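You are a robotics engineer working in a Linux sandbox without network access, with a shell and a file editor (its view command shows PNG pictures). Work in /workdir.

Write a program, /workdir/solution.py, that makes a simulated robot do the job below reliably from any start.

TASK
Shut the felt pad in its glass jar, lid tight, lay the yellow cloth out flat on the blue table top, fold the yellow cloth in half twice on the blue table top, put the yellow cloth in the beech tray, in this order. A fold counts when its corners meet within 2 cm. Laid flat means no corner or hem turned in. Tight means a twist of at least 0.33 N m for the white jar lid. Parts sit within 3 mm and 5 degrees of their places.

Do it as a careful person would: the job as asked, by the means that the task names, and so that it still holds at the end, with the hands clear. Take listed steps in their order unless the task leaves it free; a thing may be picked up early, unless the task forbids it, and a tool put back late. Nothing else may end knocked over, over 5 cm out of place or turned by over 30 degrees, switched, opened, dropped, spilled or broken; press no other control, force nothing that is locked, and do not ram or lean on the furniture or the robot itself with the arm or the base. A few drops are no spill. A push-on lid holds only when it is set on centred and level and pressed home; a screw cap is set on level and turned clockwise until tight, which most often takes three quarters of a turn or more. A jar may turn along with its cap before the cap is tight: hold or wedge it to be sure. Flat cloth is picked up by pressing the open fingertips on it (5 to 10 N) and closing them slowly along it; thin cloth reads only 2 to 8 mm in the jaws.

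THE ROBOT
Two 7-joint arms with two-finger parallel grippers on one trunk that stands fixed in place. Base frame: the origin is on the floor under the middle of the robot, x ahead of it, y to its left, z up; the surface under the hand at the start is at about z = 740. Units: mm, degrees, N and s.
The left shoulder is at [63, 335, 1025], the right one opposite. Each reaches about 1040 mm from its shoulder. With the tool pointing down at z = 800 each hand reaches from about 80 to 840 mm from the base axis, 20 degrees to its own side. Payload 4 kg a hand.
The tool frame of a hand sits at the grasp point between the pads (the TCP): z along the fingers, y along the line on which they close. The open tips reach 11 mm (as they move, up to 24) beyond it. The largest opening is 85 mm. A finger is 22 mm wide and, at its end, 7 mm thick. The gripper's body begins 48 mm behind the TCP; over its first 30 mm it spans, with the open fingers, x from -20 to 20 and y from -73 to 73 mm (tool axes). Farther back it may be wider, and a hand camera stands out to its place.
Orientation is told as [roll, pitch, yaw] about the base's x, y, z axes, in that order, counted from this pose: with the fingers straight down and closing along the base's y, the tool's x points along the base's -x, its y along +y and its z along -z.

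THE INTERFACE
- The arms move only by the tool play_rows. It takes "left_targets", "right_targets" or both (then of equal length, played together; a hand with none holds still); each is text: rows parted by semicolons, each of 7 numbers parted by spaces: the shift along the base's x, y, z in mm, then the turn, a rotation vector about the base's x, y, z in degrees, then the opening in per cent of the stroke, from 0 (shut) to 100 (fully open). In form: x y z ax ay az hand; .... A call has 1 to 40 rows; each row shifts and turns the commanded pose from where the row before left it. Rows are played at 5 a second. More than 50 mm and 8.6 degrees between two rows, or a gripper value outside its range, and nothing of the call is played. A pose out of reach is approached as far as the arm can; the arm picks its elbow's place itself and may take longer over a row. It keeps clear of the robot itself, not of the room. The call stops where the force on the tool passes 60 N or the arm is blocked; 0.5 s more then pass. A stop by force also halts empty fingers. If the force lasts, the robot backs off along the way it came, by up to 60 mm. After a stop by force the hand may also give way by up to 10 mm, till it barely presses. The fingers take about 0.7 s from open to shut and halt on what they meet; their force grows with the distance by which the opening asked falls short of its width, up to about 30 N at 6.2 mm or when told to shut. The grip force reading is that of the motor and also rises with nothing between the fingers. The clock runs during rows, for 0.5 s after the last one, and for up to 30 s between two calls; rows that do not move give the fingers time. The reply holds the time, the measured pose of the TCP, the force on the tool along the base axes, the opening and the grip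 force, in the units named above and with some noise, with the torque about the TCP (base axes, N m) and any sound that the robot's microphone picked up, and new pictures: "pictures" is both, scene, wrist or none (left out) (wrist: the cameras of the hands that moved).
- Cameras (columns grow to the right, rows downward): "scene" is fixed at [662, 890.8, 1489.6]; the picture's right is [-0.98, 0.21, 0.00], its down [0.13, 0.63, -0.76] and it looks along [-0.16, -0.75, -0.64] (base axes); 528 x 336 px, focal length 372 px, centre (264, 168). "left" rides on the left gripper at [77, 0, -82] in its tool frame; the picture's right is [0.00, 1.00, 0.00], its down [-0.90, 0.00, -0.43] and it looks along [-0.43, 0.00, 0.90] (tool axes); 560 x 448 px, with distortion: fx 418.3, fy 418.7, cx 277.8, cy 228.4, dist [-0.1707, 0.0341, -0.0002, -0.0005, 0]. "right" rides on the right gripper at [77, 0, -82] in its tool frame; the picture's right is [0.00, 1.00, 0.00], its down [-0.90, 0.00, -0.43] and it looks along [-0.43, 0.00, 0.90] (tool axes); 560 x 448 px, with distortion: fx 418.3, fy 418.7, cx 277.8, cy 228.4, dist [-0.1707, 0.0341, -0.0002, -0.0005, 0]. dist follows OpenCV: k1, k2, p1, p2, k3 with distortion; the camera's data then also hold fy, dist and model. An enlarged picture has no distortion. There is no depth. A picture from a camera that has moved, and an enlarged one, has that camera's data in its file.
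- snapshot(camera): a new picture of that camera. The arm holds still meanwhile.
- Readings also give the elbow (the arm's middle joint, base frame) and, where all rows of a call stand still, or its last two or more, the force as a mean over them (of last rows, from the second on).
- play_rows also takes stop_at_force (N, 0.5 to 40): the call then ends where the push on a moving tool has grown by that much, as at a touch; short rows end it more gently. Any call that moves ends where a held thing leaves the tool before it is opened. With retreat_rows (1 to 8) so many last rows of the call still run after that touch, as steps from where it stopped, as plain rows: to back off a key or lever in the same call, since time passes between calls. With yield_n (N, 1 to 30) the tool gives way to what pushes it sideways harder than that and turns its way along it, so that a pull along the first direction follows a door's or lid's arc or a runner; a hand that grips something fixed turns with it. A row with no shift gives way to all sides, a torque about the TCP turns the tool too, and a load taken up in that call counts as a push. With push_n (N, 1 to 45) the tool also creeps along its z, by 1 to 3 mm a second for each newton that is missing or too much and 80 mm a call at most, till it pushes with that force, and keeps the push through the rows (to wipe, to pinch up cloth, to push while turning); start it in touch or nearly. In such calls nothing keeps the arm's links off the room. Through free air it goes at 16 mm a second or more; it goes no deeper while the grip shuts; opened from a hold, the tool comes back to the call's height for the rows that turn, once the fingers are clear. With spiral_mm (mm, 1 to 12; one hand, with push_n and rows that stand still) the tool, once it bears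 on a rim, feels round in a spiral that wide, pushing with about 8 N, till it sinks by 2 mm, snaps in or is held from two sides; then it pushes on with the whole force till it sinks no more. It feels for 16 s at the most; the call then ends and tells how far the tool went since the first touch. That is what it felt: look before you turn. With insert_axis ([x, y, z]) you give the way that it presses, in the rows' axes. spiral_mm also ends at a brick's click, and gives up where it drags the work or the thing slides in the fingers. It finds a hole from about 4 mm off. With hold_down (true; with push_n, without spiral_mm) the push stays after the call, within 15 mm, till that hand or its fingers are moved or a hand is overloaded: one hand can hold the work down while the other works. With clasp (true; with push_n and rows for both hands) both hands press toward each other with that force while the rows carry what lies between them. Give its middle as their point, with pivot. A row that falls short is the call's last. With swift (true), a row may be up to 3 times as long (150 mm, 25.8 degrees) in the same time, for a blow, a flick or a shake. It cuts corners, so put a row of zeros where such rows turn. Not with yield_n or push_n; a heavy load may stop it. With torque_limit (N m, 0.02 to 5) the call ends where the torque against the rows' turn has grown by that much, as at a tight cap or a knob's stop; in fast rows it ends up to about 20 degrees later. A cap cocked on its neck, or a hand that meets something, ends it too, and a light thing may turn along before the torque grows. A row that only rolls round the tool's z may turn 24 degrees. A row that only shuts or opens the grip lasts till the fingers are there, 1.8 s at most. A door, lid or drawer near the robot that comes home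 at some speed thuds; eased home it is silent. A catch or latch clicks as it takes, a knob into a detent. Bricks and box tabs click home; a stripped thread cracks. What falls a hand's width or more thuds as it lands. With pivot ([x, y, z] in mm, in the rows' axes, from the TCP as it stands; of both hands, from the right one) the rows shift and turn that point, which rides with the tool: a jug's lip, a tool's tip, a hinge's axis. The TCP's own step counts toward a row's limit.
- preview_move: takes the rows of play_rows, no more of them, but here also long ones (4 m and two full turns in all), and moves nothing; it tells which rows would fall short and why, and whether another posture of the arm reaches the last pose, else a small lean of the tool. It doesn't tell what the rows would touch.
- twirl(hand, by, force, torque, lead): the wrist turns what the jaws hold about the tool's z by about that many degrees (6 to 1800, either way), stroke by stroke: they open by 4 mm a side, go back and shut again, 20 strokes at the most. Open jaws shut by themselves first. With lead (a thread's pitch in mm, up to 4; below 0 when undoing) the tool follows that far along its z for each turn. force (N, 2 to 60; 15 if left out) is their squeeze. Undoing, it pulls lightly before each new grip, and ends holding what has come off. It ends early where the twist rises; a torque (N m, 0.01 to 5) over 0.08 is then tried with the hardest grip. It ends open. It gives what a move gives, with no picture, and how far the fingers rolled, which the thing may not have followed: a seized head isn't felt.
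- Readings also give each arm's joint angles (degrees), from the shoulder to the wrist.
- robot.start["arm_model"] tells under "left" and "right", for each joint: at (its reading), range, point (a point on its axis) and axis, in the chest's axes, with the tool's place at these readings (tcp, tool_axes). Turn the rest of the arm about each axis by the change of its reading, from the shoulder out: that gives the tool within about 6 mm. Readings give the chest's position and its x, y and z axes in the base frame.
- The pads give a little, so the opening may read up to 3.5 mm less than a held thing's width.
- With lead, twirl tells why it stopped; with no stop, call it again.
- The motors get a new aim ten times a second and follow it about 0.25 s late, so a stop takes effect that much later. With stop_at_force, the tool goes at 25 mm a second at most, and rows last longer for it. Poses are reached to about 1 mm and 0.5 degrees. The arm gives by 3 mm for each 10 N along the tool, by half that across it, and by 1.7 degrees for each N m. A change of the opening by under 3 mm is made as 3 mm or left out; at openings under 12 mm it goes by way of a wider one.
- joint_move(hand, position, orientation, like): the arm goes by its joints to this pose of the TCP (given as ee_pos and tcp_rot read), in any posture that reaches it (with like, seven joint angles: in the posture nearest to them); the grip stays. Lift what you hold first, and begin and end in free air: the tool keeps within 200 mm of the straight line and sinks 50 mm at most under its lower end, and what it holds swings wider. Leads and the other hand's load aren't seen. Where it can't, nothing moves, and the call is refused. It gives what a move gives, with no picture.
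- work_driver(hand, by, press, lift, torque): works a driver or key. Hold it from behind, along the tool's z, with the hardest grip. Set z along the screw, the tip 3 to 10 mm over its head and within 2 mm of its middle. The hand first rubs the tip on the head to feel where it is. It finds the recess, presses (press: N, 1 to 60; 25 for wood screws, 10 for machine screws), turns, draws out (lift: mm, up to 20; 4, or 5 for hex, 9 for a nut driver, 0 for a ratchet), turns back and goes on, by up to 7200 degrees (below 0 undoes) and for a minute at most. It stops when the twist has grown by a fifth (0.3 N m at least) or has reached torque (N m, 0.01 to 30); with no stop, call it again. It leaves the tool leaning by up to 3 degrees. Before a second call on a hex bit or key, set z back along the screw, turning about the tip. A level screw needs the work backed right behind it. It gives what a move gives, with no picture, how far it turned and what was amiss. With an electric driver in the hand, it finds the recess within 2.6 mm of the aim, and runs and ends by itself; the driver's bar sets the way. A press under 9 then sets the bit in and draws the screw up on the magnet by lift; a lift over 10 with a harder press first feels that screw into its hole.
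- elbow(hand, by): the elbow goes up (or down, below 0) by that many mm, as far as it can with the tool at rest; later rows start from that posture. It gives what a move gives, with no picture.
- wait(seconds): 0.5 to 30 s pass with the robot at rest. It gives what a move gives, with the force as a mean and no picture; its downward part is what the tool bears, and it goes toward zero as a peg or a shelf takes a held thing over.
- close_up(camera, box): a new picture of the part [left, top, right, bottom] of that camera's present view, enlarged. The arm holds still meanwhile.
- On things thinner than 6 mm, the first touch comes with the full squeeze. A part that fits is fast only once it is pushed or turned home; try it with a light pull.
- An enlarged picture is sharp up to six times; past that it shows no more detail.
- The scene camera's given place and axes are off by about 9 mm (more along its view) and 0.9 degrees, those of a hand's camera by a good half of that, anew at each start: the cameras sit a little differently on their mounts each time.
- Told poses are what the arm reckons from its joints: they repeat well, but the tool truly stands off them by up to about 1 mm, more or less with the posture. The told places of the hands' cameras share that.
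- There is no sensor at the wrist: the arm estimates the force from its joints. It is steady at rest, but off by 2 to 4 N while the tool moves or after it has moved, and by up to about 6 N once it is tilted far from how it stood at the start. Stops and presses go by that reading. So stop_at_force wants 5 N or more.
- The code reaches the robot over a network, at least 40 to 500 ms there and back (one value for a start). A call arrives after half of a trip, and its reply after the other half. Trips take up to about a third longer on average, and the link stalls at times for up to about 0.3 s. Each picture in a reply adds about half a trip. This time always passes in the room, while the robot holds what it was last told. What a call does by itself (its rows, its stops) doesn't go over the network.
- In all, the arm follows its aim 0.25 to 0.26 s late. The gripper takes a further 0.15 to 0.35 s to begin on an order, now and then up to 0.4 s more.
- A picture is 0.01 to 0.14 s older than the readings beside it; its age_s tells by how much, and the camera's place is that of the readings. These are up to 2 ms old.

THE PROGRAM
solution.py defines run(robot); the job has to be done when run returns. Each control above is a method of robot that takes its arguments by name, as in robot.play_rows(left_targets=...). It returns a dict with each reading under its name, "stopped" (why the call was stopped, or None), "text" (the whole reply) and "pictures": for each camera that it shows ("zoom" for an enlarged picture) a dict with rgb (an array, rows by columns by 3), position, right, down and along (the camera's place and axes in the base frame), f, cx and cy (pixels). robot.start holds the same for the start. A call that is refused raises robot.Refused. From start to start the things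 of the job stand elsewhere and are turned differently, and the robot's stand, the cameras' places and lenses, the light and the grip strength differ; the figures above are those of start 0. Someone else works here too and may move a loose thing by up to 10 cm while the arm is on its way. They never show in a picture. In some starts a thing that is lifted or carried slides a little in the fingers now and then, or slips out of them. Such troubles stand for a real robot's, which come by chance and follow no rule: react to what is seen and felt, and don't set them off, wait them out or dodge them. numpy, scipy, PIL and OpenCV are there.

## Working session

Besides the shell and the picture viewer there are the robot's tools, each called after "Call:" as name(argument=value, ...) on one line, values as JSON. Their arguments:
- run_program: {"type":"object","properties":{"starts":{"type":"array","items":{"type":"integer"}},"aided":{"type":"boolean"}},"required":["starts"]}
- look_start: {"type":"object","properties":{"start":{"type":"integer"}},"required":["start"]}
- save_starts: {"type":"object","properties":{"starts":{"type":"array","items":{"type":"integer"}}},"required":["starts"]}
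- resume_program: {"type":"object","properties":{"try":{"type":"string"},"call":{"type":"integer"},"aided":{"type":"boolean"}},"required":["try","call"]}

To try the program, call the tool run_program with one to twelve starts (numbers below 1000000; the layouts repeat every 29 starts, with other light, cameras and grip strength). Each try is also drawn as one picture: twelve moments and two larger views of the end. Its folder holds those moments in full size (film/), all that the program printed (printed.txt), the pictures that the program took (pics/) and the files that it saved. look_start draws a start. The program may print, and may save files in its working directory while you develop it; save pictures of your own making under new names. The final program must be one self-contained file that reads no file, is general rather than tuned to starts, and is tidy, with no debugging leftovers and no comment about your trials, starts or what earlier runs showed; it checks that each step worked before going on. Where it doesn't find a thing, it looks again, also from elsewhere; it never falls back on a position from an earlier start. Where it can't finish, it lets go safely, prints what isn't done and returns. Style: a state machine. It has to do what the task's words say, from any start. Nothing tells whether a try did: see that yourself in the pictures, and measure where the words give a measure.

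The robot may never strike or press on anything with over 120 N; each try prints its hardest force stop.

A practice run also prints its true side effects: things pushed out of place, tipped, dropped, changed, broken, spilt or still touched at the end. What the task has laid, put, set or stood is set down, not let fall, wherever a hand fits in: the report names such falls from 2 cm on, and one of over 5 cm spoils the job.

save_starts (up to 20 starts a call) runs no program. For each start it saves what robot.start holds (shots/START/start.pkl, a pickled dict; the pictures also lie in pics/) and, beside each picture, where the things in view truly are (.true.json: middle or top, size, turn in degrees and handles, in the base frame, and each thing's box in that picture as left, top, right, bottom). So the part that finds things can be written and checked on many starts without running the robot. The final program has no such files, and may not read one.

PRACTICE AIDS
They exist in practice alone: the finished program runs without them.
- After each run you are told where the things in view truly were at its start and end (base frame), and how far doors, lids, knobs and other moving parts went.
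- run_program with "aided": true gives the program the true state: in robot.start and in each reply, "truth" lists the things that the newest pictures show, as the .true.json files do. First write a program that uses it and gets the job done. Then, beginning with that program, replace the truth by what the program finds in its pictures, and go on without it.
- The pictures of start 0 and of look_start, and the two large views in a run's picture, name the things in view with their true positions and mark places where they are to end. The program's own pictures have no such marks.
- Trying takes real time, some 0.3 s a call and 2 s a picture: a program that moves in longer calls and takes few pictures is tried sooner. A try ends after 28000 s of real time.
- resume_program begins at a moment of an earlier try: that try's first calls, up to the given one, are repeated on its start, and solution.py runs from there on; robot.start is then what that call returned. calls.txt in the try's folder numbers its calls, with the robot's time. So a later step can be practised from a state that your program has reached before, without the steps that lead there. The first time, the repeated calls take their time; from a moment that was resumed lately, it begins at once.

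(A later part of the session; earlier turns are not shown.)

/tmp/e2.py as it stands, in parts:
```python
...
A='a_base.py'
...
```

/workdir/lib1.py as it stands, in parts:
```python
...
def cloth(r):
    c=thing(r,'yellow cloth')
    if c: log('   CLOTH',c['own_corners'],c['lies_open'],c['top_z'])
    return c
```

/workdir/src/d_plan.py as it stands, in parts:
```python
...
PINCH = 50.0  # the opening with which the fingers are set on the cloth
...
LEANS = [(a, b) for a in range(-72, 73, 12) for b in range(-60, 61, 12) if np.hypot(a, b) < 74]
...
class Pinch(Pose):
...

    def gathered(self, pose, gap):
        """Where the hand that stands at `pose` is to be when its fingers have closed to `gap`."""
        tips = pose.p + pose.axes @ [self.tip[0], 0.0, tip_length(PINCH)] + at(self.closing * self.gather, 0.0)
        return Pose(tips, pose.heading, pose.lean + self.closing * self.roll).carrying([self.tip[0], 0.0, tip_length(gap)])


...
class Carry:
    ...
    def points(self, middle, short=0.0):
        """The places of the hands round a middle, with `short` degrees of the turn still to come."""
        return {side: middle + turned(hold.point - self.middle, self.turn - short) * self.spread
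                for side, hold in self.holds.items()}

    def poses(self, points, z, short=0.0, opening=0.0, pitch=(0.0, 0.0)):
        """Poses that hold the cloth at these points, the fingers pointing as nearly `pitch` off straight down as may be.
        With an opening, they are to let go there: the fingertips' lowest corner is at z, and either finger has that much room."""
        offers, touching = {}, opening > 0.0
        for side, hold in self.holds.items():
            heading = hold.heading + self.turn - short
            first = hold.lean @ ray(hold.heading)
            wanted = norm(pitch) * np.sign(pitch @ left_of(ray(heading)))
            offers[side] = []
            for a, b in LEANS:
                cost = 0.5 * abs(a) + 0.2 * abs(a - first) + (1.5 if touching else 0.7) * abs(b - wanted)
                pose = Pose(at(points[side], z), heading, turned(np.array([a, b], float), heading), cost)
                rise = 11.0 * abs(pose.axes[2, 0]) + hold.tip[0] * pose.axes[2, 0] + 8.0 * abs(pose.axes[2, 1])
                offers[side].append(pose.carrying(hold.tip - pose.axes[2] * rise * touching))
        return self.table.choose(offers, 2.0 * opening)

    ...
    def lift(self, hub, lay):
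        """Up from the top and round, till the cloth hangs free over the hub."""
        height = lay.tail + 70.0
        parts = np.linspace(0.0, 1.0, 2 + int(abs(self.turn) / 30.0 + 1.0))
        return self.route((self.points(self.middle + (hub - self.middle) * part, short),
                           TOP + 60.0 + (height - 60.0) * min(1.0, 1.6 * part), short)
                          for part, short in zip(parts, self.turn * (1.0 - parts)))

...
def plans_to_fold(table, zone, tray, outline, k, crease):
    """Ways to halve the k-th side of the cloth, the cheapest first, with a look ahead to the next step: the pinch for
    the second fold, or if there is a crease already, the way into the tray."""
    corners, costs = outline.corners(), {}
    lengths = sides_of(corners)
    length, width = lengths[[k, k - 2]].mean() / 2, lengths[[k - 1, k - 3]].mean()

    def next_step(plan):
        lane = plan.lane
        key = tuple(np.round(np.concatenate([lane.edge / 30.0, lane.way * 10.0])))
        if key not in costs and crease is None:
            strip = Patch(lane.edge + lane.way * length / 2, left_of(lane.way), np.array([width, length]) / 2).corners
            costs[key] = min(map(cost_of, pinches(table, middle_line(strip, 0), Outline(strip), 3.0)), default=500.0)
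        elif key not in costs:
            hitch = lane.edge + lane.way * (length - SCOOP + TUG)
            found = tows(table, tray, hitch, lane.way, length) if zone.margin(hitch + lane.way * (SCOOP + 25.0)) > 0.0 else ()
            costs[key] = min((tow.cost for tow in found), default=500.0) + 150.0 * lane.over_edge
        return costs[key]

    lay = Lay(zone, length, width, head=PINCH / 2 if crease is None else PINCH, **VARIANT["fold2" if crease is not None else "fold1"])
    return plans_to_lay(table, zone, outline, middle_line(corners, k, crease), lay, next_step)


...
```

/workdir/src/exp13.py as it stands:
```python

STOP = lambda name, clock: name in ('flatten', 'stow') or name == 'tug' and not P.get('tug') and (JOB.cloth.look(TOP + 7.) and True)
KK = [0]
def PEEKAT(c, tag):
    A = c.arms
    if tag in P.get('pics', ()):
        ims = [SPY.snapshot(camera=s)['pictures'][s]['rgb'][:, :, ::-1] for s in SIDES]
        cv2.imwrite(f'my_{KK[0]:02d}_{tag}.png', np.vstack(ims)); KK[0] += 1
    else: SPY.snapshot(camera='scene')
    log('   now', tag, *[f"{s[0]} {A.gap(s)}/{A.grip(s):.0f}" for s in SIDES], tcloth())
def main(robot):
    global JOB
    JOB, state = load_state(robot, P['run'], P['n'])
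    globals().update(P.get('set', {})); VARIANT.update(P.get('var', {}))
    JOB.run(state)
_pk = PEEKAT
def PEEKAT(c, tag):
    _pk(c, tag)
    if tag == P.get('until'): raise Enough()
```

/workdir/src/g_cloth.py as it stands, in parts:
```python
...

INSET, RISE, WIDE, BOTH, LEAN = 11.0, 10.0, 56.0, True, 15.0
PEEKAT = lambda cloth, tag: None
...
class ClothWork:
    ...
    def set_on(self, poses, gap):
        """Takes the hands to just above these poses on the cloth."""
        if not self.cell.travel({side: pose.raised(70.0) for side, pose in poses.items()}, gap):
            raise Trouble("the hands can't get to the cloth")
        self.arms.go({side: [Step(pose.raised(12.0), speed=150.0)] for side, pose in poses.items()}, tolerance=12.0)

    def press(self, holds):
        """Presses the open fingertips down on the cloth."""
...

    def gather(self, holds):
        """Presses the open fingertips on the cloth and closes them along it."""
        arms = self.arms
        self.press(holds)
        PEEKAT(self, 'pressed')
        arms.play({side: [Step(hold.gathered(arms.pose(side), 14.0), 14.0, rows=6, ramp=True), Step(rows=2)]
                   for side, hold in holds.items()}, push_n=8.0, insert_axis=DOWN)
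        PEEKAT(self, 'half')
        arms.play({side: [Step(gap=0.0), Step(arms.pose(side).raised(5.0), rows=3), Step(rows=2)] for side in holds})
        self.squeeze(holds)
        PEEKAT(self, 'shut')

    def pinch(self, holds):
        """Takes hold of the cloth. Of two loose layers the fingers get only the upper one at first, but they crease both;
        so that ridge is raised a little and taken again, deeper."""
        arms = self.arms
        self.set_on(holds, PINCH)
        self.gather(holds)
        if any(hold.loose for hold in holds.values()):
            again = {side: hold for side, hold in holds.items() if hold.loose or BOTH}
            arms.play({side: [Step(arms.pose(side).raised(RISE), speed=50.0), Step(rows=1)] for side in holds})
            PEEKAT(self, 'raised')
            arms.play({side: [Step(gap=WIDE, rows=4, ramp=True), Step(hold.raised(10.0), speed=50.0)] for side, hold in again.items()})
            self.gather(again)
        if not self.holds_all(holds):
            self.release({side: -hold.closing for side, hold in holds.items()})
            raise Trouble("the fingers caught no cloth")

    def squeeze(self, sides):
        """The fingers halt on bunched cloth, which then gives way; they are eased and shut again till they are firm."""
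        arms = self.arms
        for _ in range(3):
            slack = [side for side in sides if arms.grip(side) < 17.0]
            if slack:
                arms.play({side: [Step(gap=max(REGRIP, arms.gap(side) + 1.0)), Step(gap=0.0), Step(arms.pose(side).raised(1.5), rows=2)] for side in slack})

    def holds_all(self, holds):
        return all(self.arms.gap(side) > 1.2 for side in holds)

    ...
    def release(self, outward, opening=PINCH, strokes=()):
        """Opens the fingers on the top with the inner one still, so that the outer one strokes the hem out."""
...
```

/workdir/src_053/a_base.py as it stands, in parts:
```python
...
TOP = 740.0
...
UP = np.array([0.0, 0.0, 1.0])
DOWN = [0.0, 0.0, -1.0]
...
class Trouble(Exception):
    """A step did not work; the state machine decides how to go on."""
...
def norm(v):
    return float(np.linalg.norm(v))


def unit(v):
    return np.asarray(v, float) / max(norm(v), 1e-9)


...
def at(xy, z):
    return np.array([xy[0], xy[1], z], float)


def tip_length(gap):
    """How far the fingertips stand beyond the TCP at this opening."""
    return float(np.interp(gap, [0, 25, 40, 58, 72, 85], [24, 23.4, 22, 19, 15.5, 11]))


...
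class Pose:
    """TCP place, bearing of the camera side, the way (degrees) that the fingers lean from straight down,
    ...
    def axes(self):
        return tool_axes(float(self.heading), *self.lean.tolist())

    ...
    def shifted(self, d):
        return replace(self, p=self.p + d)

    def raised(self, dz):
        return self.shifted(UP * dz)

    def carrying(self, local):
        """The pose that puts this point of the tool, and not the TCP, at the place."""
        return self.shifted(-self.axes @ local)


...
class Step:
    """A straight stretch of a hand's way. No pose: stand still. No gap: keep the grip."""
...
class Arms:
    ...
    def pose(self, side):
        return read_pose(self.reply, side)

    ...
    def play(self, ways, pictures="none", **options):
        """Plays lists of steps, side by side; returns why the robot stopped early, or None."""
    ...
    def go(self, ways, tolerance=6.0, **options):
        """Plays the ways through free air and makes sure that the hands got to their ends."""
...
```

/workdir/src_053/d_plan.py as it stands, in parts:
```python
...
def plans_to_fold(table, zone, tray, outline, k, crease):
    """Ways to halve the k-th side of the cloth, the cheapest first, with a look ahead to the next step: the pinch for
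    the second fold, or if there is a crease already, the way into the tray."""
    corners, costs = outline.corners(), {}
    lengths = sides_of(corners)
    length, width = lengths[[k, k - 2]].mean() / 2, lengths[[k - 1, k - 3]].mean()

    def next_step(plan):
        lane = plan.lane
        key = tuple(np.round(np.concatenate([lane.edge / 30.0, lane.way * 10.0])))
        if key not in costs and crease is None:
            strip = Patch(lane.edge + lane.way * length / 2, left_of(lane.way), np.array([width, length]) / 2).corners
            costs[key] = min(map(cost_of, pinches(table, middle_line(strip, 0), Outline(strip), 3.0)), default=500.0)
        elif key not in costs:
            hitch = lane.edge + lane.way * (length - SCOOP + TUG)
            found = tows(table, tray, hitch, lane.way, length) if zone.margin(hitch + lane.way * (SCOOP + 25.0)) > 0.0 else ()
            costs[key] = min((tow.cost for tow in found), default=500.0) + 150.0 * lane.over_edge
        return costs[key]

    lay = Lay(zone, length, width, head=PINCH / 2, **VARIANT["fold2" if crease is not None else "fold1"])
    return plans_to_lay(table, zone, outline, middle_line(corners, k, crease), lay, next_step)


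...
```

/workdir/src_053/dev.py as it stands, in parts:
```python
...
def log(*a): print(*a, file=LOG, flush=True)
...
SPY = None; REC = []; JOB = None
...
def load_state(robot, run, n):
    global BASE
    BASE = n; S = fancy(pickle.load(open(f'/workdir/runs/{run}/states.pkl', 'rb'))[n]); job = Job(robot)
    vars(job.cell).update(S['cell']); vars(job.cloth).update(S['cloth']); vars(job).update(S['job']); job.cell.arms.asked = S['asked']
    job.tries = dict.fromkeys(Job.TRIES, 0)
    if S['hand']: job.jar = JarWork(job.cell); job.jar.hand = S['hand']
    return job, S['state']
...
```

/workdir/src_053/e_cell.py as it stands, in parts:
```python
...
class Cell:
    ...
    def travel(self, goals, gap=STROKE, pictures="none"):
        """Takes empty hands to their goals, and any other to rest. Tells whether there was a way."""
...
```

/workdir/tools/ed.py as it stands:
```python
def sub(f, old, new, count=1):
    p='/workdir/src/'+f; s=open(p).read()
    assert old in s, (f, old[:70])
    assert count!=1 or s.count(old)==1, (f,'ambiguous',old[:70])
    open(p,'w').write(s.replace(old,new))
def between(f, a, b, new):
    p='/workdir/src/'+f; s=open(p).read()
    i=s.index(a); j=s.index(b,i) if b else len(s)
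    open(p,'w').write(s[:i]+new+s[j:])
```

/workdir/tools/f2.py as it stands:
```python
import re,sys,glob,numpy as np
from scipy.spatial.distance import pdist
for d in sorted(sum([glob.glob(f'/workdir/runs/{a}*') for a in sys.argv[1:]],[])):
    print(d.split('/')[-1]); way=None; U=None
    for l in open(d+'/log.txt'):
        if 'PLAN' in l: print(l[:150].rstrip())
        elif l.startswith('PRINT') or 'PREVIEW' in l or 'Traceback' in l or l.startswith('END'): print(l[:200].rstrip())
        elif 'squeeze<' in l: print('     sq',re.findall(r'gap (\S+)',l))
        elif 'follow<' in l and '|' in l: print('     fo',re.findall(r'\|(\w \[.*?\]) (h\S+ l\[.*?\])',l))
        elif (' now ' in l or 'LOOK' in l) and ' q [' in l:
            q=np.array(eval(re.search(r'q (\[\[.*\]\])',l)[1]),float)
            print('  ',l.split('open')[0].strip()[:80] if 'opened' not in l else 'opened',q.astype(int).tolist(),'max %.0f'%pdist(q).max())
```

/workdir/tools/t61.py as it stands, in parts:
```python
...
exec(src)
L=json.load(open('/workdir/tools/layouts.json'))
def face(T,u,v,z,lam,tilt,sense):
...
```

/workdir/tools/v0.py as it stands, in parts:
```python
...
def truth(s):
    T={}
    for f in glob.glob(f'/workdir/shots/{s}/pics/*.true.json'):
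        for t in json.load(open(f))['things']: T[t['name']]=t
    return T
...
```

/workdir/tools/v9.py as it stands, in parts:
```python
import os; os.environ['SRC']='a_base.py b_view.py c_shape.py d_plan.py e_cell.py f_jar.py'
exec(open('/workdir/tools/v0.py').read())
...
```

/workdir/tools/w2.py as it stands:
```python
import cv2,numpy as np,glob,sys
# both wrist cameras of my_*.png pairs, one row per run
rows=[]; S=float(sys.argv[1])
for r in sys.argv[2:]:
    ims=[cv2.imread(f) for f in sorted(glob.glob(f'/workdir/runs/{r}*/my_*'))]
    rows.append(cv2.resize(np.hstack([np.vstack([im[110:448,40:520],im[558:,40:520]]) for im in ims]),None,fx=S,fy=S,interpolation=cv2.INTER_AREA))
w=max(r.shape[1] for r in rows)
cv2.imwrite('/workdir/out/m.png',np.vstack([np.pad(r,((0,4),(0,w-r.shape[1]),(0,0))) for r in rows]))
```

```bash
cd /workdir && grep -v PREVIEW runs/054_start3/log.txt | grep -E "now|PLAN|squeeze|pinch<" | cut -c1-230 | head -60; python tools/w2.py 0.62 054
```

```text
  PLAN trial 50.0 36.0 8.0 0 {'left': (array([ 550.7, -121.2]), array([39.9,  4.6]), 181), 'right': (array([ 712.1, -118.7]), array([23.9,  4.4]), 181)}
   now pressed l 50.8/1 r 50.4/2 open 0.51 top 749.0 q [[536, 209, 743], [538, -150, 742], [542, -153, 741], [538, 204, 741]] sides [359, 5, 357, 5] diag 362,354
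[14] 465.7s 8r pinch<main {'push_n': 8.0} |l [ 544.3 -130.3  767.2] h-179 l[40 12] F[ 0.1 -4.   8.5] Mz-0.07 gap 13.7/4 |r [ 714.7 -127.4  768.5] h-179 l[24 12] F[ 0.8 -4.4  7.7] Mz-0.21 gap 14.8/2
   now half l 13.7/4 r 14.8/2 open 0.49 top 758.0 q [[537, 209, 743], [538, -133, 740], [542, -129, 741], [538, 204, 741]] sides [342, 5, 333, 5] diag 338,337
[17] 469.1s 6r pinch<main  |l [ 546.4 -126.7  770.4] h-179 l[40 13] F[ 1.6 -1.2  6.3] Mz-0.1 gap 2.3/25 |r [ 714.7 -122.7  772.9] h-179 l[24 13] F[2.  0.8 7.1] Mz-0.13 gap 2.3/24
   now shut l 2.3/25 r 2.3/24 open 0.48 top 766.0 q [[531, 202, 742], [546, -122, 741], [551, -123, 741], [538, 203, 741]] sides [324, 5, 326, 7] diag 325,325
   now hung l 2.3/25 r 2.0/25 open 0.42 top 867.0 q [[525, 187, 742], [543, -97, 847], [547, -97, 847], [532, 188, 741]] sides [303, 4, 304, 7] diag 303,304
   now opened l 50.1/0 r 50.1/0 open 0.5 top 760.0 q [[525, 187, 742], [548, -129, 742], [549, -129, 741], [532, 188, 741]] sides [316, 1, 317, 7] diag 316,317
  PLAN trial 62.0 52.0 7.0 1 {'left': (array([699.8, 144.7]), array([ 0.1, -3.5]), 1), 'right': (array([538.4, 141.4]), array([24.1, -3. ]), 1)}
   now pressed l 63.2/2 r 63.2/2 open 0.5 top 759.0 q [[526, 188, 742], [550, -136, 741], [546, -128, 741], [533, 189, 741]] sides [324, 8, 317, 7] diag 316,325
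[40] 504.2s 8r pinch<main {'push_n': 8.0} |l [702.5 153.  765.8] h1 l[  1 -10] F[0.6 6.1 7.1] Mz-0.21 gap 12.7/2 |r [538.5 151.9 767.8] h1 l[25 -9] F[0.4 3.7 8.2] Mz-0.14 gap 14.8/1
   now half l 12.7/2 r 14.8/1 open 0.47 top 759.0 q [[526, 152, 743], [550, -136, 741], [546, -128, 741], [534, 152, 741]] sides [289, 8, 280, 8] diag 280,288
[43] 511.4s 6r pinch<main  |l [700.5 149.1 765.4] h1 l[  0 -11] F[1.4 2.9 1.9] Mz-0.21 gap 8.1/10 |r [538.6 147.8 767. ] h1 l[ 24 -10] F[1.2 1.4 4. ] Mz-0.21 gap 2.9/4
[44] 513.6s 4r squeeze<pinch  |l [699.5 148.8 766.1] h1 l[  0 -11] F[ 1.   1.3 -0.1] Mz-0.19 gap 7.2/14 |r [538.1 146.6 767.1] h1 l[ 24 -10] F[2.2 0.9 2.8] Mz-0.18 gap 2.3/25
[45] 519.9s 4r squeeze<pinch  |l [699.8 148.8 767.8] h1 l[  0 -11] F[ 0.7  1.2 -0.3] Mz-0.08 gap 7.5/12
[46] 526.4s 4r squeeze<pinch  |l [700.  148.8 769.8] h1 l[  0 -11] F[ 0.9  0.5 -0.5] Mz-0.02 gap 7.5/11
   now shut l 7.5/11 r 2.3/24 open 0.45 top 764.0 q [[526, 142, 744], [550, -136, 741], [546, -129, 741], [535, 142, 741]] sides [279, 8, 271, 9] diag 271,278
   now hung l 7.5/10 r 2.3/24 open 0.4 top 874.0 q [[527, 117, 853], [547, -135, 741], [544, -129, 741], [641, 139, 741]] sides [276, 6, 285, 161] diag 270,289
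   now opened l 62.8/1 r 62.0/0 open 0.47 top 768.0 q [[530, 159, 741], [547, -135, 741], [544, -129, 741], [623, 129, 741]] sides [294, 6, 269, 97] diag 288,274
  PLAN trial 72.0 62.0 6.0 0 {'left': (array([546.7, -96.1]), array([24.1,  2.1]), 178), 'right': (array([ 707.5, -102.4]), array([0.1, 3. ]), -2)}
   now pressed l 73.6/3 r 73.6/2 open 0.48 top 770.0 q [[535, 180, 741], [547, -135, 741], [544, -129, 741], [623, 129, 741]] sides [315, 6, 269, 101] diag 309,274
[69] 561.3s 8r pinch<main {'push_n': 8.0} |l [ 547.  -106.2  767.8] h178 l[25  7] F[-0.6 -4.   9.5] Mz-0.09 gap 14.0/4 |r [ 709.8 -109.4  765.4] h-2 l[1 9] F[ 0.3 -5.   7.7] Mz0.08 gap 12.7/1
   now half l 14.0/4 r 12.7/1 open 0.44 top 769.0 q [[535, 180, 741], [543, -108, 742], [542, -107, 741], [623, 129, 741]] sides [288, 1, 249, 101] diag 287,250
[72] 568.5s 6r pinch<main  |l [ 547.  -100.4  767.4] h178 l[25  8] F[-0.4  0.2  2.8] Mz-0.16 gap 6.0/18 |r [ 708.1 -105.7  766.3] h-3 l[0 9] F[ 2.4 -0.6  3.4] Mz-0.15 gap 6.4/6
[73] 570.6s 4r squeeze<pinch  |r [ 707.6 -104.8  767. ] h-2 l[1 9] F[1.7 0.6 1.9] Mz-0.05 gap 2.3/25
   now shut l 6.0/18 r 2.3/25 open 0.42 top 770.0 q [[533, 179, 742], [544, -99, 742], [542, -99, 741], [622, 128, 741]] sides [278, 2, 240, 102] diag 278,240
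   now hung l 5.6/17 r 2.3/25 open 0.37 top 879.0 q [[523, 166, 749], [544, -73, 850], [550, -76, 835], [618, 121, 741]] sides [260, 16, 228, 105] diag 258,234
   now opened l 72.0/0 r 72.0/0 open 0.45 top 765.0 q [[516, 154, 749], [533, -134, 743], [540, -121, 741], [613, 115, 741]] sides [288, 14, 247, 104] diag 276,261
  PLAN trial 80.0 87.0 0.0 1 {'left': (array([694.6,  88.6]), array([0., 0.]), 5), 'right': (array([538.8,  74.2]), array([23.9,  2.2]), 5)}
   now pressed l 81.2/3 r 80.9/2 open 0.46 top 765.0 q [[515, 151, 743], [538, -144, 741], [537, -142, 741], [613, 115, 741]] sides [295, 2, 268, 104] diag 293,269
[96] 604.9s 8r pinch<main {'push_n': 8.0} |l [696.4  89.5 766.6] h5 l[0 0] F[-0.6  3.   9.5] Mz-0.01 gap 14.0/2 |r [541.9  75.2 767. ] h6 l[24  2] F[ 1.5 -2.1 10.4] Mz-0.07 gap 14.0/4
   now half l 14.0/2 r 14.0/4 open 0.39 top 776.0 q [[524, 92, 741], [539, -147, 741], [537, -144, 741], [610, 95, 741]] sides [239, 3, 249, 86] diag 236,252
[99] 612.1s 6r pinch<main  |l [694.9  88.2 766.6] h5 l[0 0] F[-1.   1.   5.5] Mz-0.07 gap 6.0/5 |r [541.7  75.3 767.4] h5 l[24  2] F[4.  0.9 3.5] Mz-0.18 gap 3.2/25
[100] 614.4s 4r squeeze<pinch  |l [694.1  87.9 766.8] h5 l[0 0] F[-0.2  0.7  3.3] Mz-0.04 gap 4.8/25
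   now shut l 4.8/25 r 3.2/25 open 0.39 top 777.0 q [[519, 82, 740], [534, -147, 741], [532, -145, 741], [605, 95, 741]] sides [229, 2, 250, 86] diag 227,252
   now hung l 4.0/24 r 2.9/25 open 0.33 top 883.0 q [[526, 57, 834], [532, -151, 742], [535, -150, 741], [595, 58, 831]] sides [227, 3, 234, 69] diag 227,235
   now opened l 80.9/0 r 80.0/0 open 0.4 top 779.0 q [[523, 116, 741], [537, -148, 741], [539, -150, 741], [595, 111, 741]] sides [264, 2, 266, 72] diag 266,265
```

```bash
cd /workdir && ls runs/037_start3/my_*; grep "now [0-9]" runs/037_start3/log.txt; python - <<'E'
import cv2,glob,numpy as np
ims=[cv2.resize(cv2.imread(f),(400,364)) for f in sorted(glob.glob('runs/037_start3/my_*'))]
cv2.imwrite('out/m.png',np.vstack([np.hstack(ims[:4]),np.hstack(ims[4:8])]))
E
```

```text
runs/037_start3/my_0_w50_t0_i11_p22_r6.png
runs/037_start3/my_1_w50_t24_i11_p22_r6.png
runs/037_start3/my_2_w80_t0_i11_p8_r8.png
runs/037_start3/my_3_w50_t0_i11_p3_r6.png
runs/037_start3/my_4_w50_t0_i11_p8_r1.png
runs/037_start3/my_5_w50_t0_i40_p8_r6.png
runs/037_start3/my_6_w50_t0_i11_p38_r6.png
runs/037_start3/my_7_w30_t0_i11_p8_r4.png
   now 0_w50_t0_i11_p22_r6 2.3/24 z 777.3 upper 315 lower 323
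   now 1_w50_t24_i11_p22_r6 12.0/21 z 780.5 upper 300 lower 313
   now 2_w80_t0_i11_p8_r8 4.0/26 z 782.7 upper 263 lower 287
   now 3_w50_t0_i11_p3_r6 2.3/25 z 785.5 upper 284 lower 337
   now 4_w50_t0_i11_p8_r1 3.6/25 z 784.4 upper 265 lower 298
   now 5_w50_t0_i40_p8_r6 2.3/24 z 784.1 upper 284 lower 324
   now 6_w50_t0_i11_p38_r6 84.8/2 z 736.9 upper 284 lower 306
   now 7_w30_t0_i11_p8_r4 2.3/25 z 784.3 upper 216 lower 313
```

View /workdir/out/m.png

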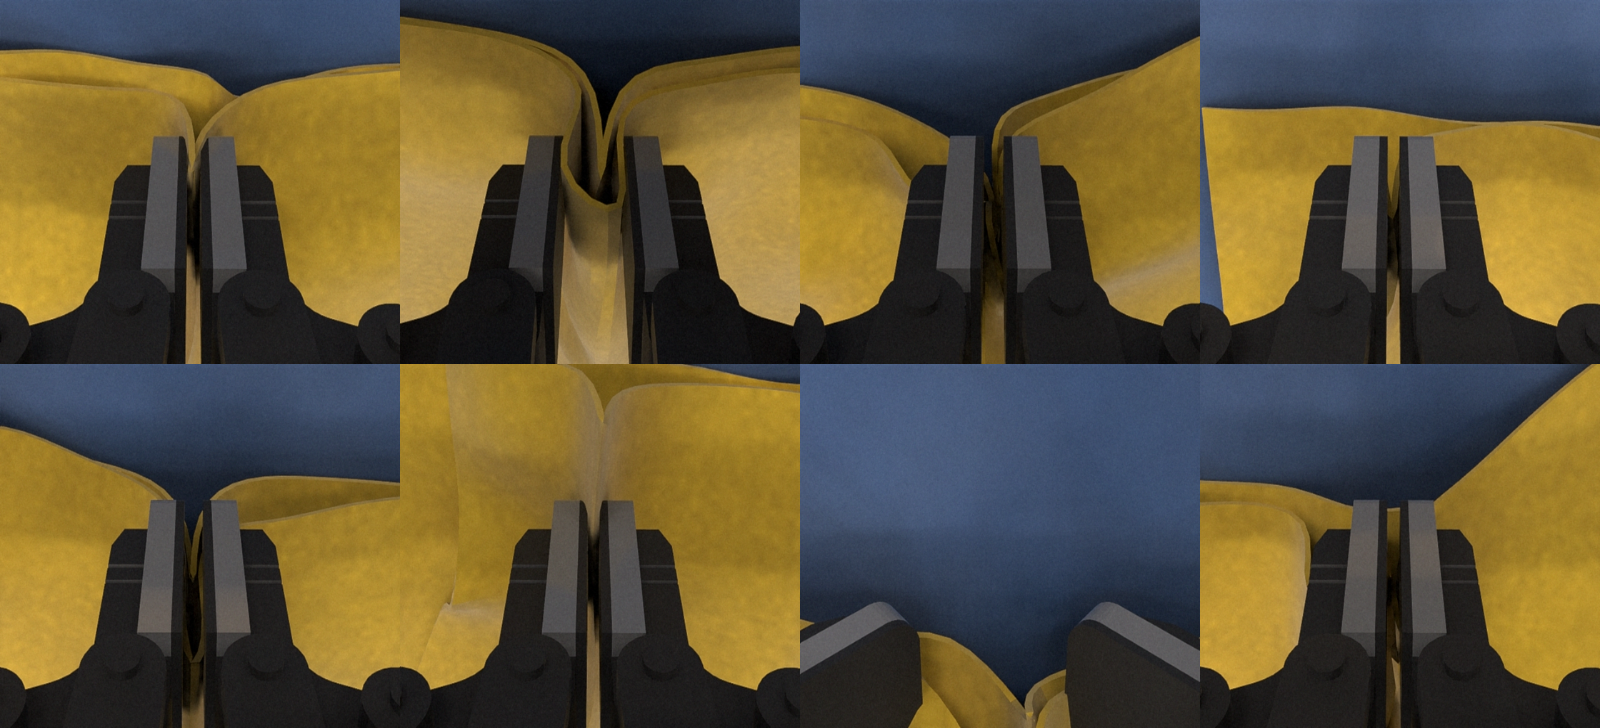

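```bash
cd /workdir && cp -r src src_058 && python - <<'E'
import sys; sys.path.insert(0,'/workdir/tools')
from ed import *
sub('g_cloth.py',"INSET, RISE, WIDE, BOTH, LEAN = 11.0, 10.0, 56.0, True, 15.0","INSET, STAGES, WIDE, LEAN, CELL = 9.0, 2, 72.0, 40.0, 24.0")
between('g_cloth.py',"    def gather(self, holds):","    def squeeze(self, sides):",'''    def gather(self, holds):
        """Presses the open fingertips on the cloth and closes them along it, which raises a ridge between them."""
        arms = self.arms
        self.press(holds)
        arms.play({side: [Step(hold.gathered(arms.pose(side), 14.0, arms.asked[side]), 14.0, rows=6, ramp=True), Step(rows=2)]
                   for side, hold in holds.items()}, push_n=8.0, insert_axis=DOWN)
        PEEKAT(self, 'half')

    def clamp(self, sides):
        arms = self.arms
        arms.play({side: [Step(gap=0.0), Step(arms.pose(side).raised(5.0), rows=3), Step(rows=2)] for side in sides})
        self.squeeze(sides)
        PEEKAT(self, 'shut')

    def pinch(self, holds):
        """Takes hold of the cloth. Of two loose layers, the inner one is wedged out of a ridge that is squeezed at its top;
        so there the ridge is first gathered up into a tall loop, which is then clamped at its foot."""
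        arms = self.arms
        loose = {side: hold for side, hold in holds.items() if hold.loose}
        firm = [side for side in holds if side not in loose]
        self.set_on(holds, PINCH)
        self.gather(holds)
        self.clamp(firm)
        for side, hold in loose.items():
            for _ in range(STAGES):
                above = arms.pose(side).raised(8.0)
                wide = above.shifted(above.axes[:, 2] * (tip_length(14.0) - tip_length(WIDE)))
                arms.play({side: [Step(above, speed=50.0), Step(wide, WIDE, rows=4, ramp=True), Step(rows=1)]})
                PEEKAT(self, 'wide')
                self.gather(loose)
                arms.play({other: [Step(arms.pose(other).raised(CELL), speed=50.0)] for other in firm})
            self.clamp(loose)
        if not self.holds_all(holds):
            self.release({side: -hold.closing for side, hold in holds.items()})
            raise Trouble("the fingers caught no cloth")

''')
sub('d_plan.py','''    def gathered(self, pose, gap):
        """Where the hand that stands at `pose` is to be when its fingers have closed to `gap`."""
        tips = pose.p + pose.axes @ [self.tip[0], 0.0, tip_length(PINCH)]''','''    def gathered(self, pose, gap, opening=PINCH):
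        """Where the hand that stands at `pose` is to be when its fingers have closed from `opening` to `gap`."""
        tips = pose.p + pose.axes @ [self.tip[0], 0.0, tip_length(opening)]''')
sub('d_plan.py','''            offers[side] = []
            for a, b in LEANS:''','''            lag = STAGES * CELL * hold.loose * (at(unit(pitch), 0.0) if norm(pitch) else -UP)
            offers[side] = []
            for a, b in LEANS:
                if hold.loose and a * np.sign(first) < LEAN - 5.0:
                    continue''')
sub('d_plan.py',"pose = Pose(at(points[side], z), heading,","pose = Pose(at(points[side], z) + lag, heading,")
sub('d_plan.py',"head=PINCH / 2 if crease is None else PINCH,","head=PINCH / 2,")
sub('d_plan.py',"TOP + 60.0 + (height - 60.0) * min(1.0, 1.6 * part), short)","TOP + 80.0 + (height - 80.0) * min(1.0, 1.6 * part), short)")
E
grep -n "def between" -A12 tools/ed.py
cat > src/p.py <<'E'
P = dict(run='028_start3', n=174, pics=('shut','wide','half','hung','landed','opened'), set=dict())
E
tools/b.sh dev.py exp13.py p.py && python -c "import solution"; cat tools/w3.py; grep -n "inset=INSET" -B6 -A3 src/d_plan.py | head -30
```

```text
6:def between(f, a, b, new):
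7-    p='/workdir/src/'+f; s=open(p).read()
8-    i=s.index(a); j=s.index(b,i) if b else len(s)
9-    open(p,'w').write(s[:i]+new+s[j:])
2179 solution.py
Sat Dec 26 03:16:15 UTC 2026
import cv2,numpy as np,glob,sys,pickle
# wrist pairs and the looks' zooms, one band per run
rows=[]; S=float(sys.argv[1])
for r in sys.argv[2:]:
  for d in sorted(glob.glob(f'/workdir/runs/{r}*')):
    ims=[cv2.imread(f) for f in sorted(glob.glob(d+'/my_*'))]
    cols=[np.vstack([im[110:448,60:500],im[558:,60:500]]) for im in ims]
    z=[x['zoom']['rgb'][:,:,::-1] for x in pickle.load(open(d+'/rec.pkl','rb')) if x['kind']=='look'][1:][-2:]
    if z: cols.append(np.vstack([cv2.resize(i,(380,338),interpolation=cv2.INTER_AREA) for i in (z+z)[:2]]))
    rows.append(cv2.resize(np.hstack(cols),None,fx=S,fy=S,interpolation=cv2.INTER_AREA))
w=max(r.shape[1] for r in rows)
cv2.imwrite('/workdir/out/m.png',np.vstack([np.pad(r,((0,4),(0,w-r.shape[1]),(0,0))) for r in rows]))
272-def middle_line(corners, k, crease=None):
273-    """The two ends of the line that halves the k-th side of a rectangle and the opposite one, to be pinched astride.
274-    If the cloth has a crease toward some way, its layers are loose at the other end."""
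275-    ends = [(corners[i] + corners[(i + 1) % 4]) / 2 for i in (k, (k + 2) % 4)]
276-    along = unit(ends[1] - ends[0])
277-    loose = [crease is not None and way @ crease > 0.0 for way in (along, -along)]
278:    return [Corner(end, way, left_of(along), inset=INSET if free else 11.0, outer=-PINCH / 2, exact=True, loose=free)
279-            for end, way, free in zip(ends, (along, -along), loose)]
280-
281-
```

Call:
resume_program(try="028_start3", call=174, aided=true)

```text
start 3: the program ran to its end; ended at 522 s after 54 calls; force stops 0; side effects: none; picture: runs/059_start3/film.png
truly, at the start (base frame, mm): glass jar middle [612.0, 37.0, 770.0], turned 30.0 degrees; felt pad middle [754.0, 148.0, 752.0], turned -19.0 degrees; white jar lid middle [623.0, 242.0, 747.0], turned 144.0 degrees; yellow cloth middle [683.0, -120.0, 764.0], its own corners [[663.0, -126.0, 741.0], [650.0, -242.0, 741.0], [787.0, -109.0, 741.0], [732.0, 23.0, 749.0]], 22% lying open; blue table top top [700.0, -140.0, 740.0], turned 90.0 degrees; cloth tray top [734.0, -454.0, 746.0], turned -98.0 degrees
truly, at the end (base frame, mm): glass jar middle [503.0, 322.0, 770.0], turned -49.0 degrees; white jar lid middle [503.0, 322.0, 796.0], turned 130.0 degrees; yellow cloth middle [731.0, -64.0, 745.0], its own corners [[622.0, -10.0, 746.0], [623.0, -11.0, 741.0], [627.0, 11.0, 742.0], [627.0, -6.0, 745.0]], 26% lying open; blue table top top [700.0, -140.0, 740.0], turned 90.0 degrees; cloth tray top [734.0, -454.0, 746.0], turned -98.0 degrees; short maple divider middle [415.0, 542.0, 769.0], turned -90.0 degrees; short maple divider middle [415.0, 572.0, 769.0], turned -90.0 degrees; short maple divider middle [415.0, 602.0, 769.0], turned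 -90.0 degrees; short maple divider middle [415.0, 632.0, 769.0], turned -90.0 degrees; short maple divider middle [415.0, 662.0, 769.0], turned -90.0 degrees; slotted holder middle [415.0, 632.0, 750.0], turned -90.0 degrees; short maple divider middle [415.0, 692.0, 769.0], turned -90.0 degrees; short maple divider middle [415.0, 722.0, 769.0], turned -90.0 degrees
```

```bash
cd /workdir && python tools/f2.py 059; python tools/w3.py 0.42 059; grep -E "gather<|clamp<|pinch<" runs/059_start3/log.txt | cut -c1-200
```

```text
059_start3
   LOOK share 0.506 whole True flat False sides [354. 186. 359. 187.] miss 7 TRUE [[537, 209, 743], [538, -149, 743], [541, -152, 741], [538, 204, 741]] max 361
  PLAN fold True span 167->0.0 cost 185 turn 23 way 22 edge [-152    0] l[-165   14] cl-0 tilt8 r[-166 -152] cl-0 tilt48
   now half l 13.7/2 r 14.0/2 [[535, 189, 743], [536, -129, 743], [540, -134, 741], [539, 187, 741]] max 323
   now shut l 6.0/17 r 14.0/2 [[536, 189, 743], [537, -130, 743], [540, -134, 741], [539, 186, 741]] max 323
   now wide l 5.6/18 r 72.4/0 [[548, 200, 743], [550, -140, 743], [553, -144, 741], [551, 197, 741]] max 344
   now half l 5.6/17 r 14.8/3 [[528, 171, 743], [529, -110, 743], [533, -119, 741], [532, 170, 741]] max 290
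   now wide l 2.3/9 r 71.6/0 [[535, 169, 743], [534, -113, 743], [537, -121, 741], [539, 170, 741]] max 291
   now half l 2.3/9 r 13.7/3 [[520, 140, 743], [518, -75, 743], [520, -90, 741], [524, 140, 741]] max 230
     sq ['4.0/25']
   now shut l 2.3/10 r 4.0/25 [[526, 138, 743], [515, -69, 743], [520, -85, 741], [529, 138, 741]] max 223
     fo [('l [680.4  28.5 988.6]', 'h23 l[11  4]'), ('r [515.9 -40.3 941.9]', 'h23 l[33 14]')]
     fo [('l [712.1 216.7 989.4]', 'h23 l[11  5]'), ('r [547.5 146.6 941.4]', 'h23 l[33 14]')]
   now hung l 2.3/9 r 4.0/24 [[549, 151, 813], [550, 127, 809], [557, 139, 789], [552, 153, 807]] max 28
     fo [('l [768.5  83.2 907.8]', 'h23 l[16 -6]'), ('r [606.6   9.7 861.1]', 'h23 l[33 14]')]
   now grazed l 2.3/9 r 4.0/25 [[592, 40, 744], [590, 27, 741], [588, 52, 741], [595, 44, 743]] max 25
     fo [('l [827.6 -58.3 795.6]', 'h23 l[ 25 -29]'), ('r [ 659.8 -113.5  791.2]', 'h23 l[15 58]')]
   now glide l 2.3/9 r 4.0/25 [[619, -3, 745], [619, -7, 741], [624, 18, 742], [625, 2, 744]] max 26
     fo [('l [833.4 -84.  776.7]', 'h23 l[ 32 -13]'), ('r [ 664.8 -128.4  771.2]', 'h23 l[19 47]')]
   now landed l 2.3/9 r 4.0/24 [[622, -16, 745], [622, -14, 741], [626, 8, 742], [627, -9, 745]] max 25
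   opened [[622, -10, 746], [623, -11, 741], [627, 11, 742], [627, -6, 745]] max 22
   LOOK share 0.251 whole True flat False sides [181. 172. 190. 185.] miss 13 TRUE [[622, -10, 746], [623, -11, 741], [627, 11, 742], [627, -6, 745]] max 22
END 521.2 real 183
[11] 465.0s 8r gather<pinch {'push_n': 8.0} |l [722.3  35.2 766.7] h-0 l[8 0] F[-0.7  2.   8.6] Mz-0.14 gap 13.7/2 |r [537.9  35.  765.2] h0 l[48  0] F[0.7 0.4 8.4] Mz-0.16 gap 14.0/2
[14] 468.0s 6r clamp<pinch  |l [721.1  33.8 768.1] h-0 l[8 0] F[ 1.1 -0.1  4.1] Mz-0.23 gap 6.0/17
[17] 470.5s 6r pinch<lay_down  |r [542.   34.  763.3] h0 l[48  0] F[ 0.  -1.2  1.7] Mz-0.17 gap 72.4/0
[21] 475.8s 8r gather<pinch {'push_n': 8.0} |r [536.9  35.5 766.2] h0 l[48  0] F[ 0.5 -0.3 10.6] Mz-0.06 gap 14.8/3
[24] 477.7s 3r pinch<lay_down  |l [719.9  34.8 788.4] h-0 l[8 0] F[ 0.   1.1 -0.7] Mz-0.19 gap 2.3/9
[25] 479.6s 6r pinch<lay_down  |r [541.9  33.8 763.6] h0 l[48  0] F[ 0.5 -0.3  0.5] Mz-0.11 gap 71.6/0
[29] 485.0s 8r gather<pinch {'push_n': 8.0} |r [537.7  32.8 766. ] h0 l[48  0] F[ 2.5 -2.1  8.2] Mz-0.19 gap 13.7/3
[32] 486.8s 3r pinch<lay_down  |l [719.9  34.6 813.1] h-0 l[8 0] F[ 0.6  2.5 -0.3] Mz-0.33 gap 2.3/9
[33] 493.5s 6r clamp<pinch  |r [536.6  34.4 766.7] h0 l[48  0] F[ 1.5 -0.7  1.4] Mz-0.14 gap 5.2/5
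```

View /workdir/out/m.png

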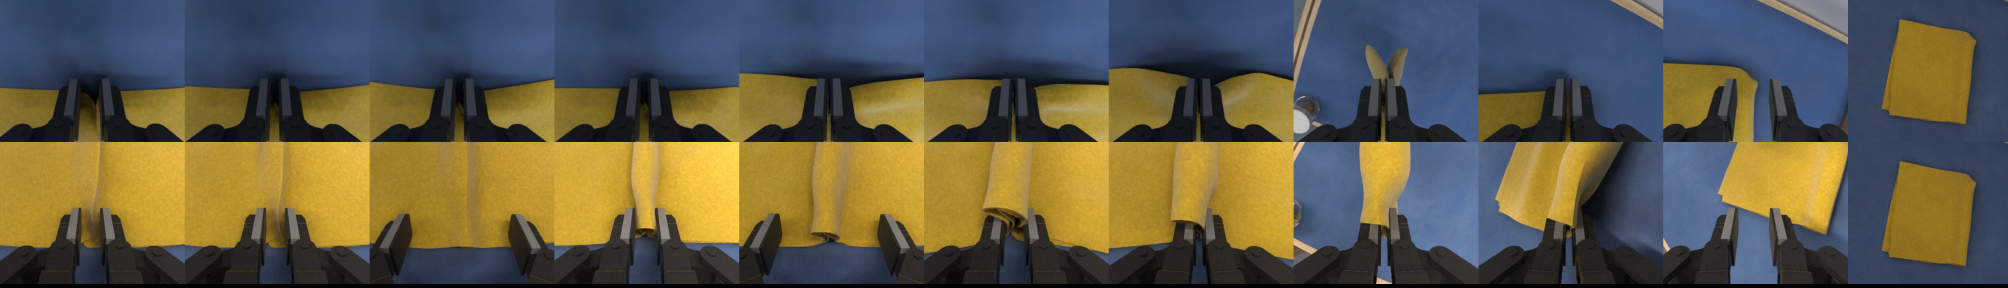

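```bash
cd /workdir && python - <<'E'
import cv2,glob,numpy as np
fs=sorted(glob.glob('runs/059_start3/my_*'))
ims=[cv2.resize(cv2.imread(f)[448+130:448+400,150:410],None,fx=1.5,fy=1.5,interpolation=cv2.INTER_CUBIC) for f in fs]
cv2.imwrite('out/m.png',np.vstack([np.hstack([ims[i] for i in (0,2,3,4)]),np.hstack([ims[i] for i in (5,6,7,8)])]))
E
```

```text
(no output)
```

View /workdir/out/m.png

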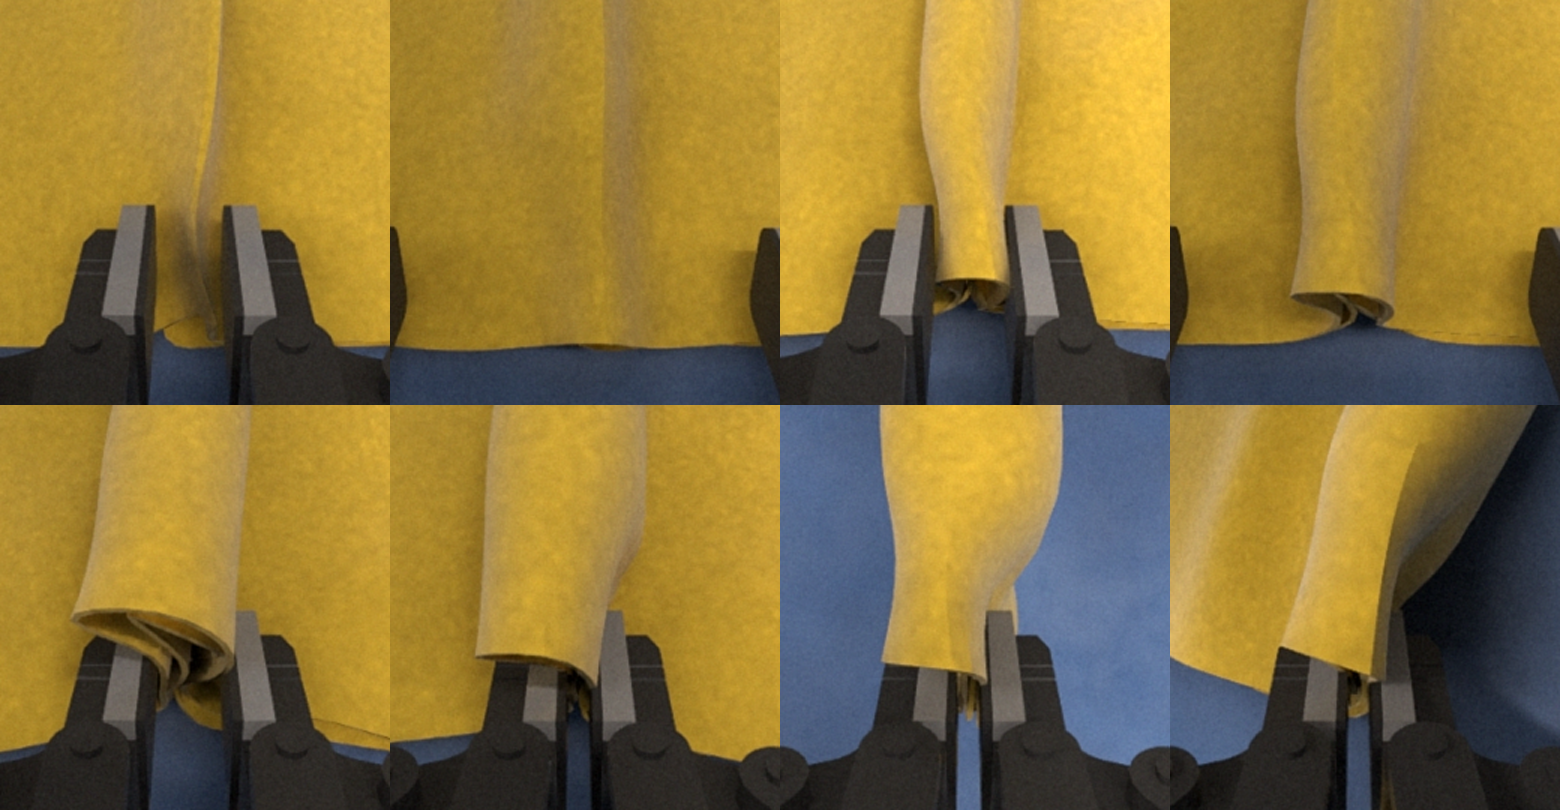

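```bash
cd /workdir && cat > src/exp16.py <<'E'

STOP = lambda name, clock: False
def Q():
    SPY.snapshot(camera='scene'); return np.array(SPY.truth['yellow cloth']['own_corners'], float)
def main(robot):
    job, state = load_state(robot, '028_start3', 174); A = job.cell.arms; cell = job.cell; s = 'right'
    q = Q()
    for k, (W, tilt, inset, push, rows) in enumerate(TESTS):
        y = q[:, 1].mean(); x = max((q[0][0] + q[1][0]) / 2, (q[2][0] + q[3][0]) / 2)
        def pose(gap, z): return Pose(at((x + inset, y), z), 0., (tilt, 0.)).carrying([-11. * np.sign(tilt), 0, tip_length(gap)])
        if not k: cell.travel({s: pose(W, TOP + 70.)}, W)
        A.go({s: [Step(pose(W, TOP + 30.), W, speed=150.), Step(pose(W, TOP + 10.), speed=150.)]}, tolerance=12.)
        A.play({s: [Step(rows=9)]}, push_n=push, insert_axis=DOWN)
        P0 = A.pose(s); d = P0.axes[:, 2] * (tip_length(W) - tip_length(14.))
        A.play({s: [Step(P0.shifted(d), 14., rows=rows, ramp=True), Step(rows=2)]}, push_n=push, insert_axis=DOWN)
        gap = A.gap(s); q1 = Q()
        r = SPY.close_up(camera=s, box=[170, 150, 390, 390])['pictures']['zoom']['rgb']; cv2.imwrite(f'my_{k}.png', r[:, :, ::-1])
        A.play({s: [Step(A.pose(s).shifted(-d), W + 4, rows=rows, ramp=True), Step(rows=2)]}, push_n=push, insert_axis=DOWN)
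        q2 = Q()
        log('   now', (W, tilt, inset, push, rows), 'gap', gap, 'close dy', (q1 - q)[:, 1], 'dx', (q1 - q)[:, 0], 'open dy', (q2 - q1)[:, 1], 'U-W', (q2[0] - q2[3])[:2], (q2[1] - q2[2])[:2])
        A.play({s: [Step(A.pose(s).raised(25.), speed=150.)]}); q = q2
TESTS = [(76, 48, 9, 8, 6), (76, 24, 11, 8, 6), (76, 48, 18, 8, 6), (76, 48, 12, 4, 6), (76, 48, 12, 15, 6), (76, 48, 12, 8, 2), (76, 0, 13, 8, 6), (76, 48, 12, 8, 14)]
E
tools/b.sh dev.py exp16.py
```

```text
2181 solution.py
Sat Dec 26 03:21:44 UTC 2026
```

Call:
resume_program(try="028_start3", call=174, aided=true)

```text
start 3: the program ran to its end; ended at 538 s after 67 calls; force stops 0; side effects: none; picture: runs/060_start3/film.png
truly, at the start (base frame, mm): glass jar middle [612.0, 37.0, 770.0], turned 30.0 degrees; felt pad middle [754.0, 148.0, 752.0], turned -19.0 degrees; white jar lid middle [623.0, 242.0, 747.0], turned 144.0 degrees; yellow cloth middle [683.0, -120.0, 764.0], its own corners [[663.0, -126.0, 741.0], [650.0, -242.0, 741.0], [787.0, -109.0, 741.0], [732.0, 23.0, 749.0]], 22% lying open; blue table top top [700.0, -140.0, 740.0], turned 90.0 degrees; cloth tray top [734.0, -454.0, 746.0], turned -98.0 degrees
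truly, at the end (base frame, mm): glass jar middle [503.0, 322.0, 770.0], turned -49.0 degrees; white jar lid middle [503.0, 322.0, 796.0], turned 130.0 degrees; yellow cloth middle [599.0, 42.0, 744.0], its own corners [[503.0, 195.0, 743.0], [495.0, -101.0, 743.0], [499.0, -109.0, 741.0], [512.0, 198.0, 741.0]], 48% lying open; blue table top top [700.0, -140.0, 740.0], turned 90.0 degrees; cloth tray top [734.0, -454.0, 746.0], turned -98.0 degrees
```

```bash
cd /workdir && grep -E "now|Trace|Error|END" runs/060_start3/log.txt | cut -c1-250; python - <<'E'
import cv2,glob,numpy as np
ims=[cv2.resize(cv2.imread(f),(330,360)) for f in sorted(glob.glob('runs/060_start3/my_*'))]
cv2.imwrite('out/m.png',np.vstack([np.hstack(ims[:4]),np.hstack(ims[4:8])]))
E
```

```text
   now (76, 48, 9, 8, 6) gap 12.3 close dy [-34.  35.  26. -33.] dx [-22. -22. -18. -20.] open dy [ 28. -30. -27.  28.] U-W [-2.  4.] [-9.  9.]
   now (76, 24, 11, 8, 6) gap 14.0 close dy [-26.  31.  29. -26.] dx [-15. -16. -18. -14.] open dy [ 27. -32. -30.  26.] U-W [-3.  5.] [-8.  9.]
   now (76, 48, 18, 8, 6) gap 13.7 close dy [-35.  38.  39. -35.] dx [-19. -27. -29. -18.] open dy [ 35. -33. -32.  35.] U-W [-2.  5.] [-7.  7.]
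   now (76, 48, 12, 4, 6) gap 13.7 close dy [-13.  16.  13.   0.] dx [-11. -11. -11.   0.] open dy [  4. -14. -14.   3.] U-W [-13.  -7.] [-8. 10.]
   now (76, 48, 12, 15, 6) gap 14.8 close dy [-29.  35.  34. -31.] dx [-16. -20. -22. -19.] open dy [ 32. -21. -19.  30.] U-W [-11.  -3.] [-6.  9.]
      ! stopped in row 1 (right hand): the held thing left the tool; the commanded pose is now the measured one
   now (76, 48, 12, 8, 2) gap 19.6 close dy [-24.  30.  27. -25.] dx [-13. -16. -16. -15.] open dy [25. -9. -9. 21.] U-W [-7.  2.] [-5. 12.]
   now (76, 0, 13, 8, 6) gap 15.2 close dy [-33.  14.  18. -26.] dx [-15.  -7.  -8. -13.] open dy [ 35. -13. -12.  34.] U-W [-9. -4.] [-4.  7.]
   now (76, 48, 12, 8, 14) gap 14.0 close dy [-32.   8.   7. -32.] dx [-17.  -5.  -4. -17.] open dy [26. -6. -6. 25.] U-W [-9. -3.] [-4.  8.]
END 538.2 real 210
```

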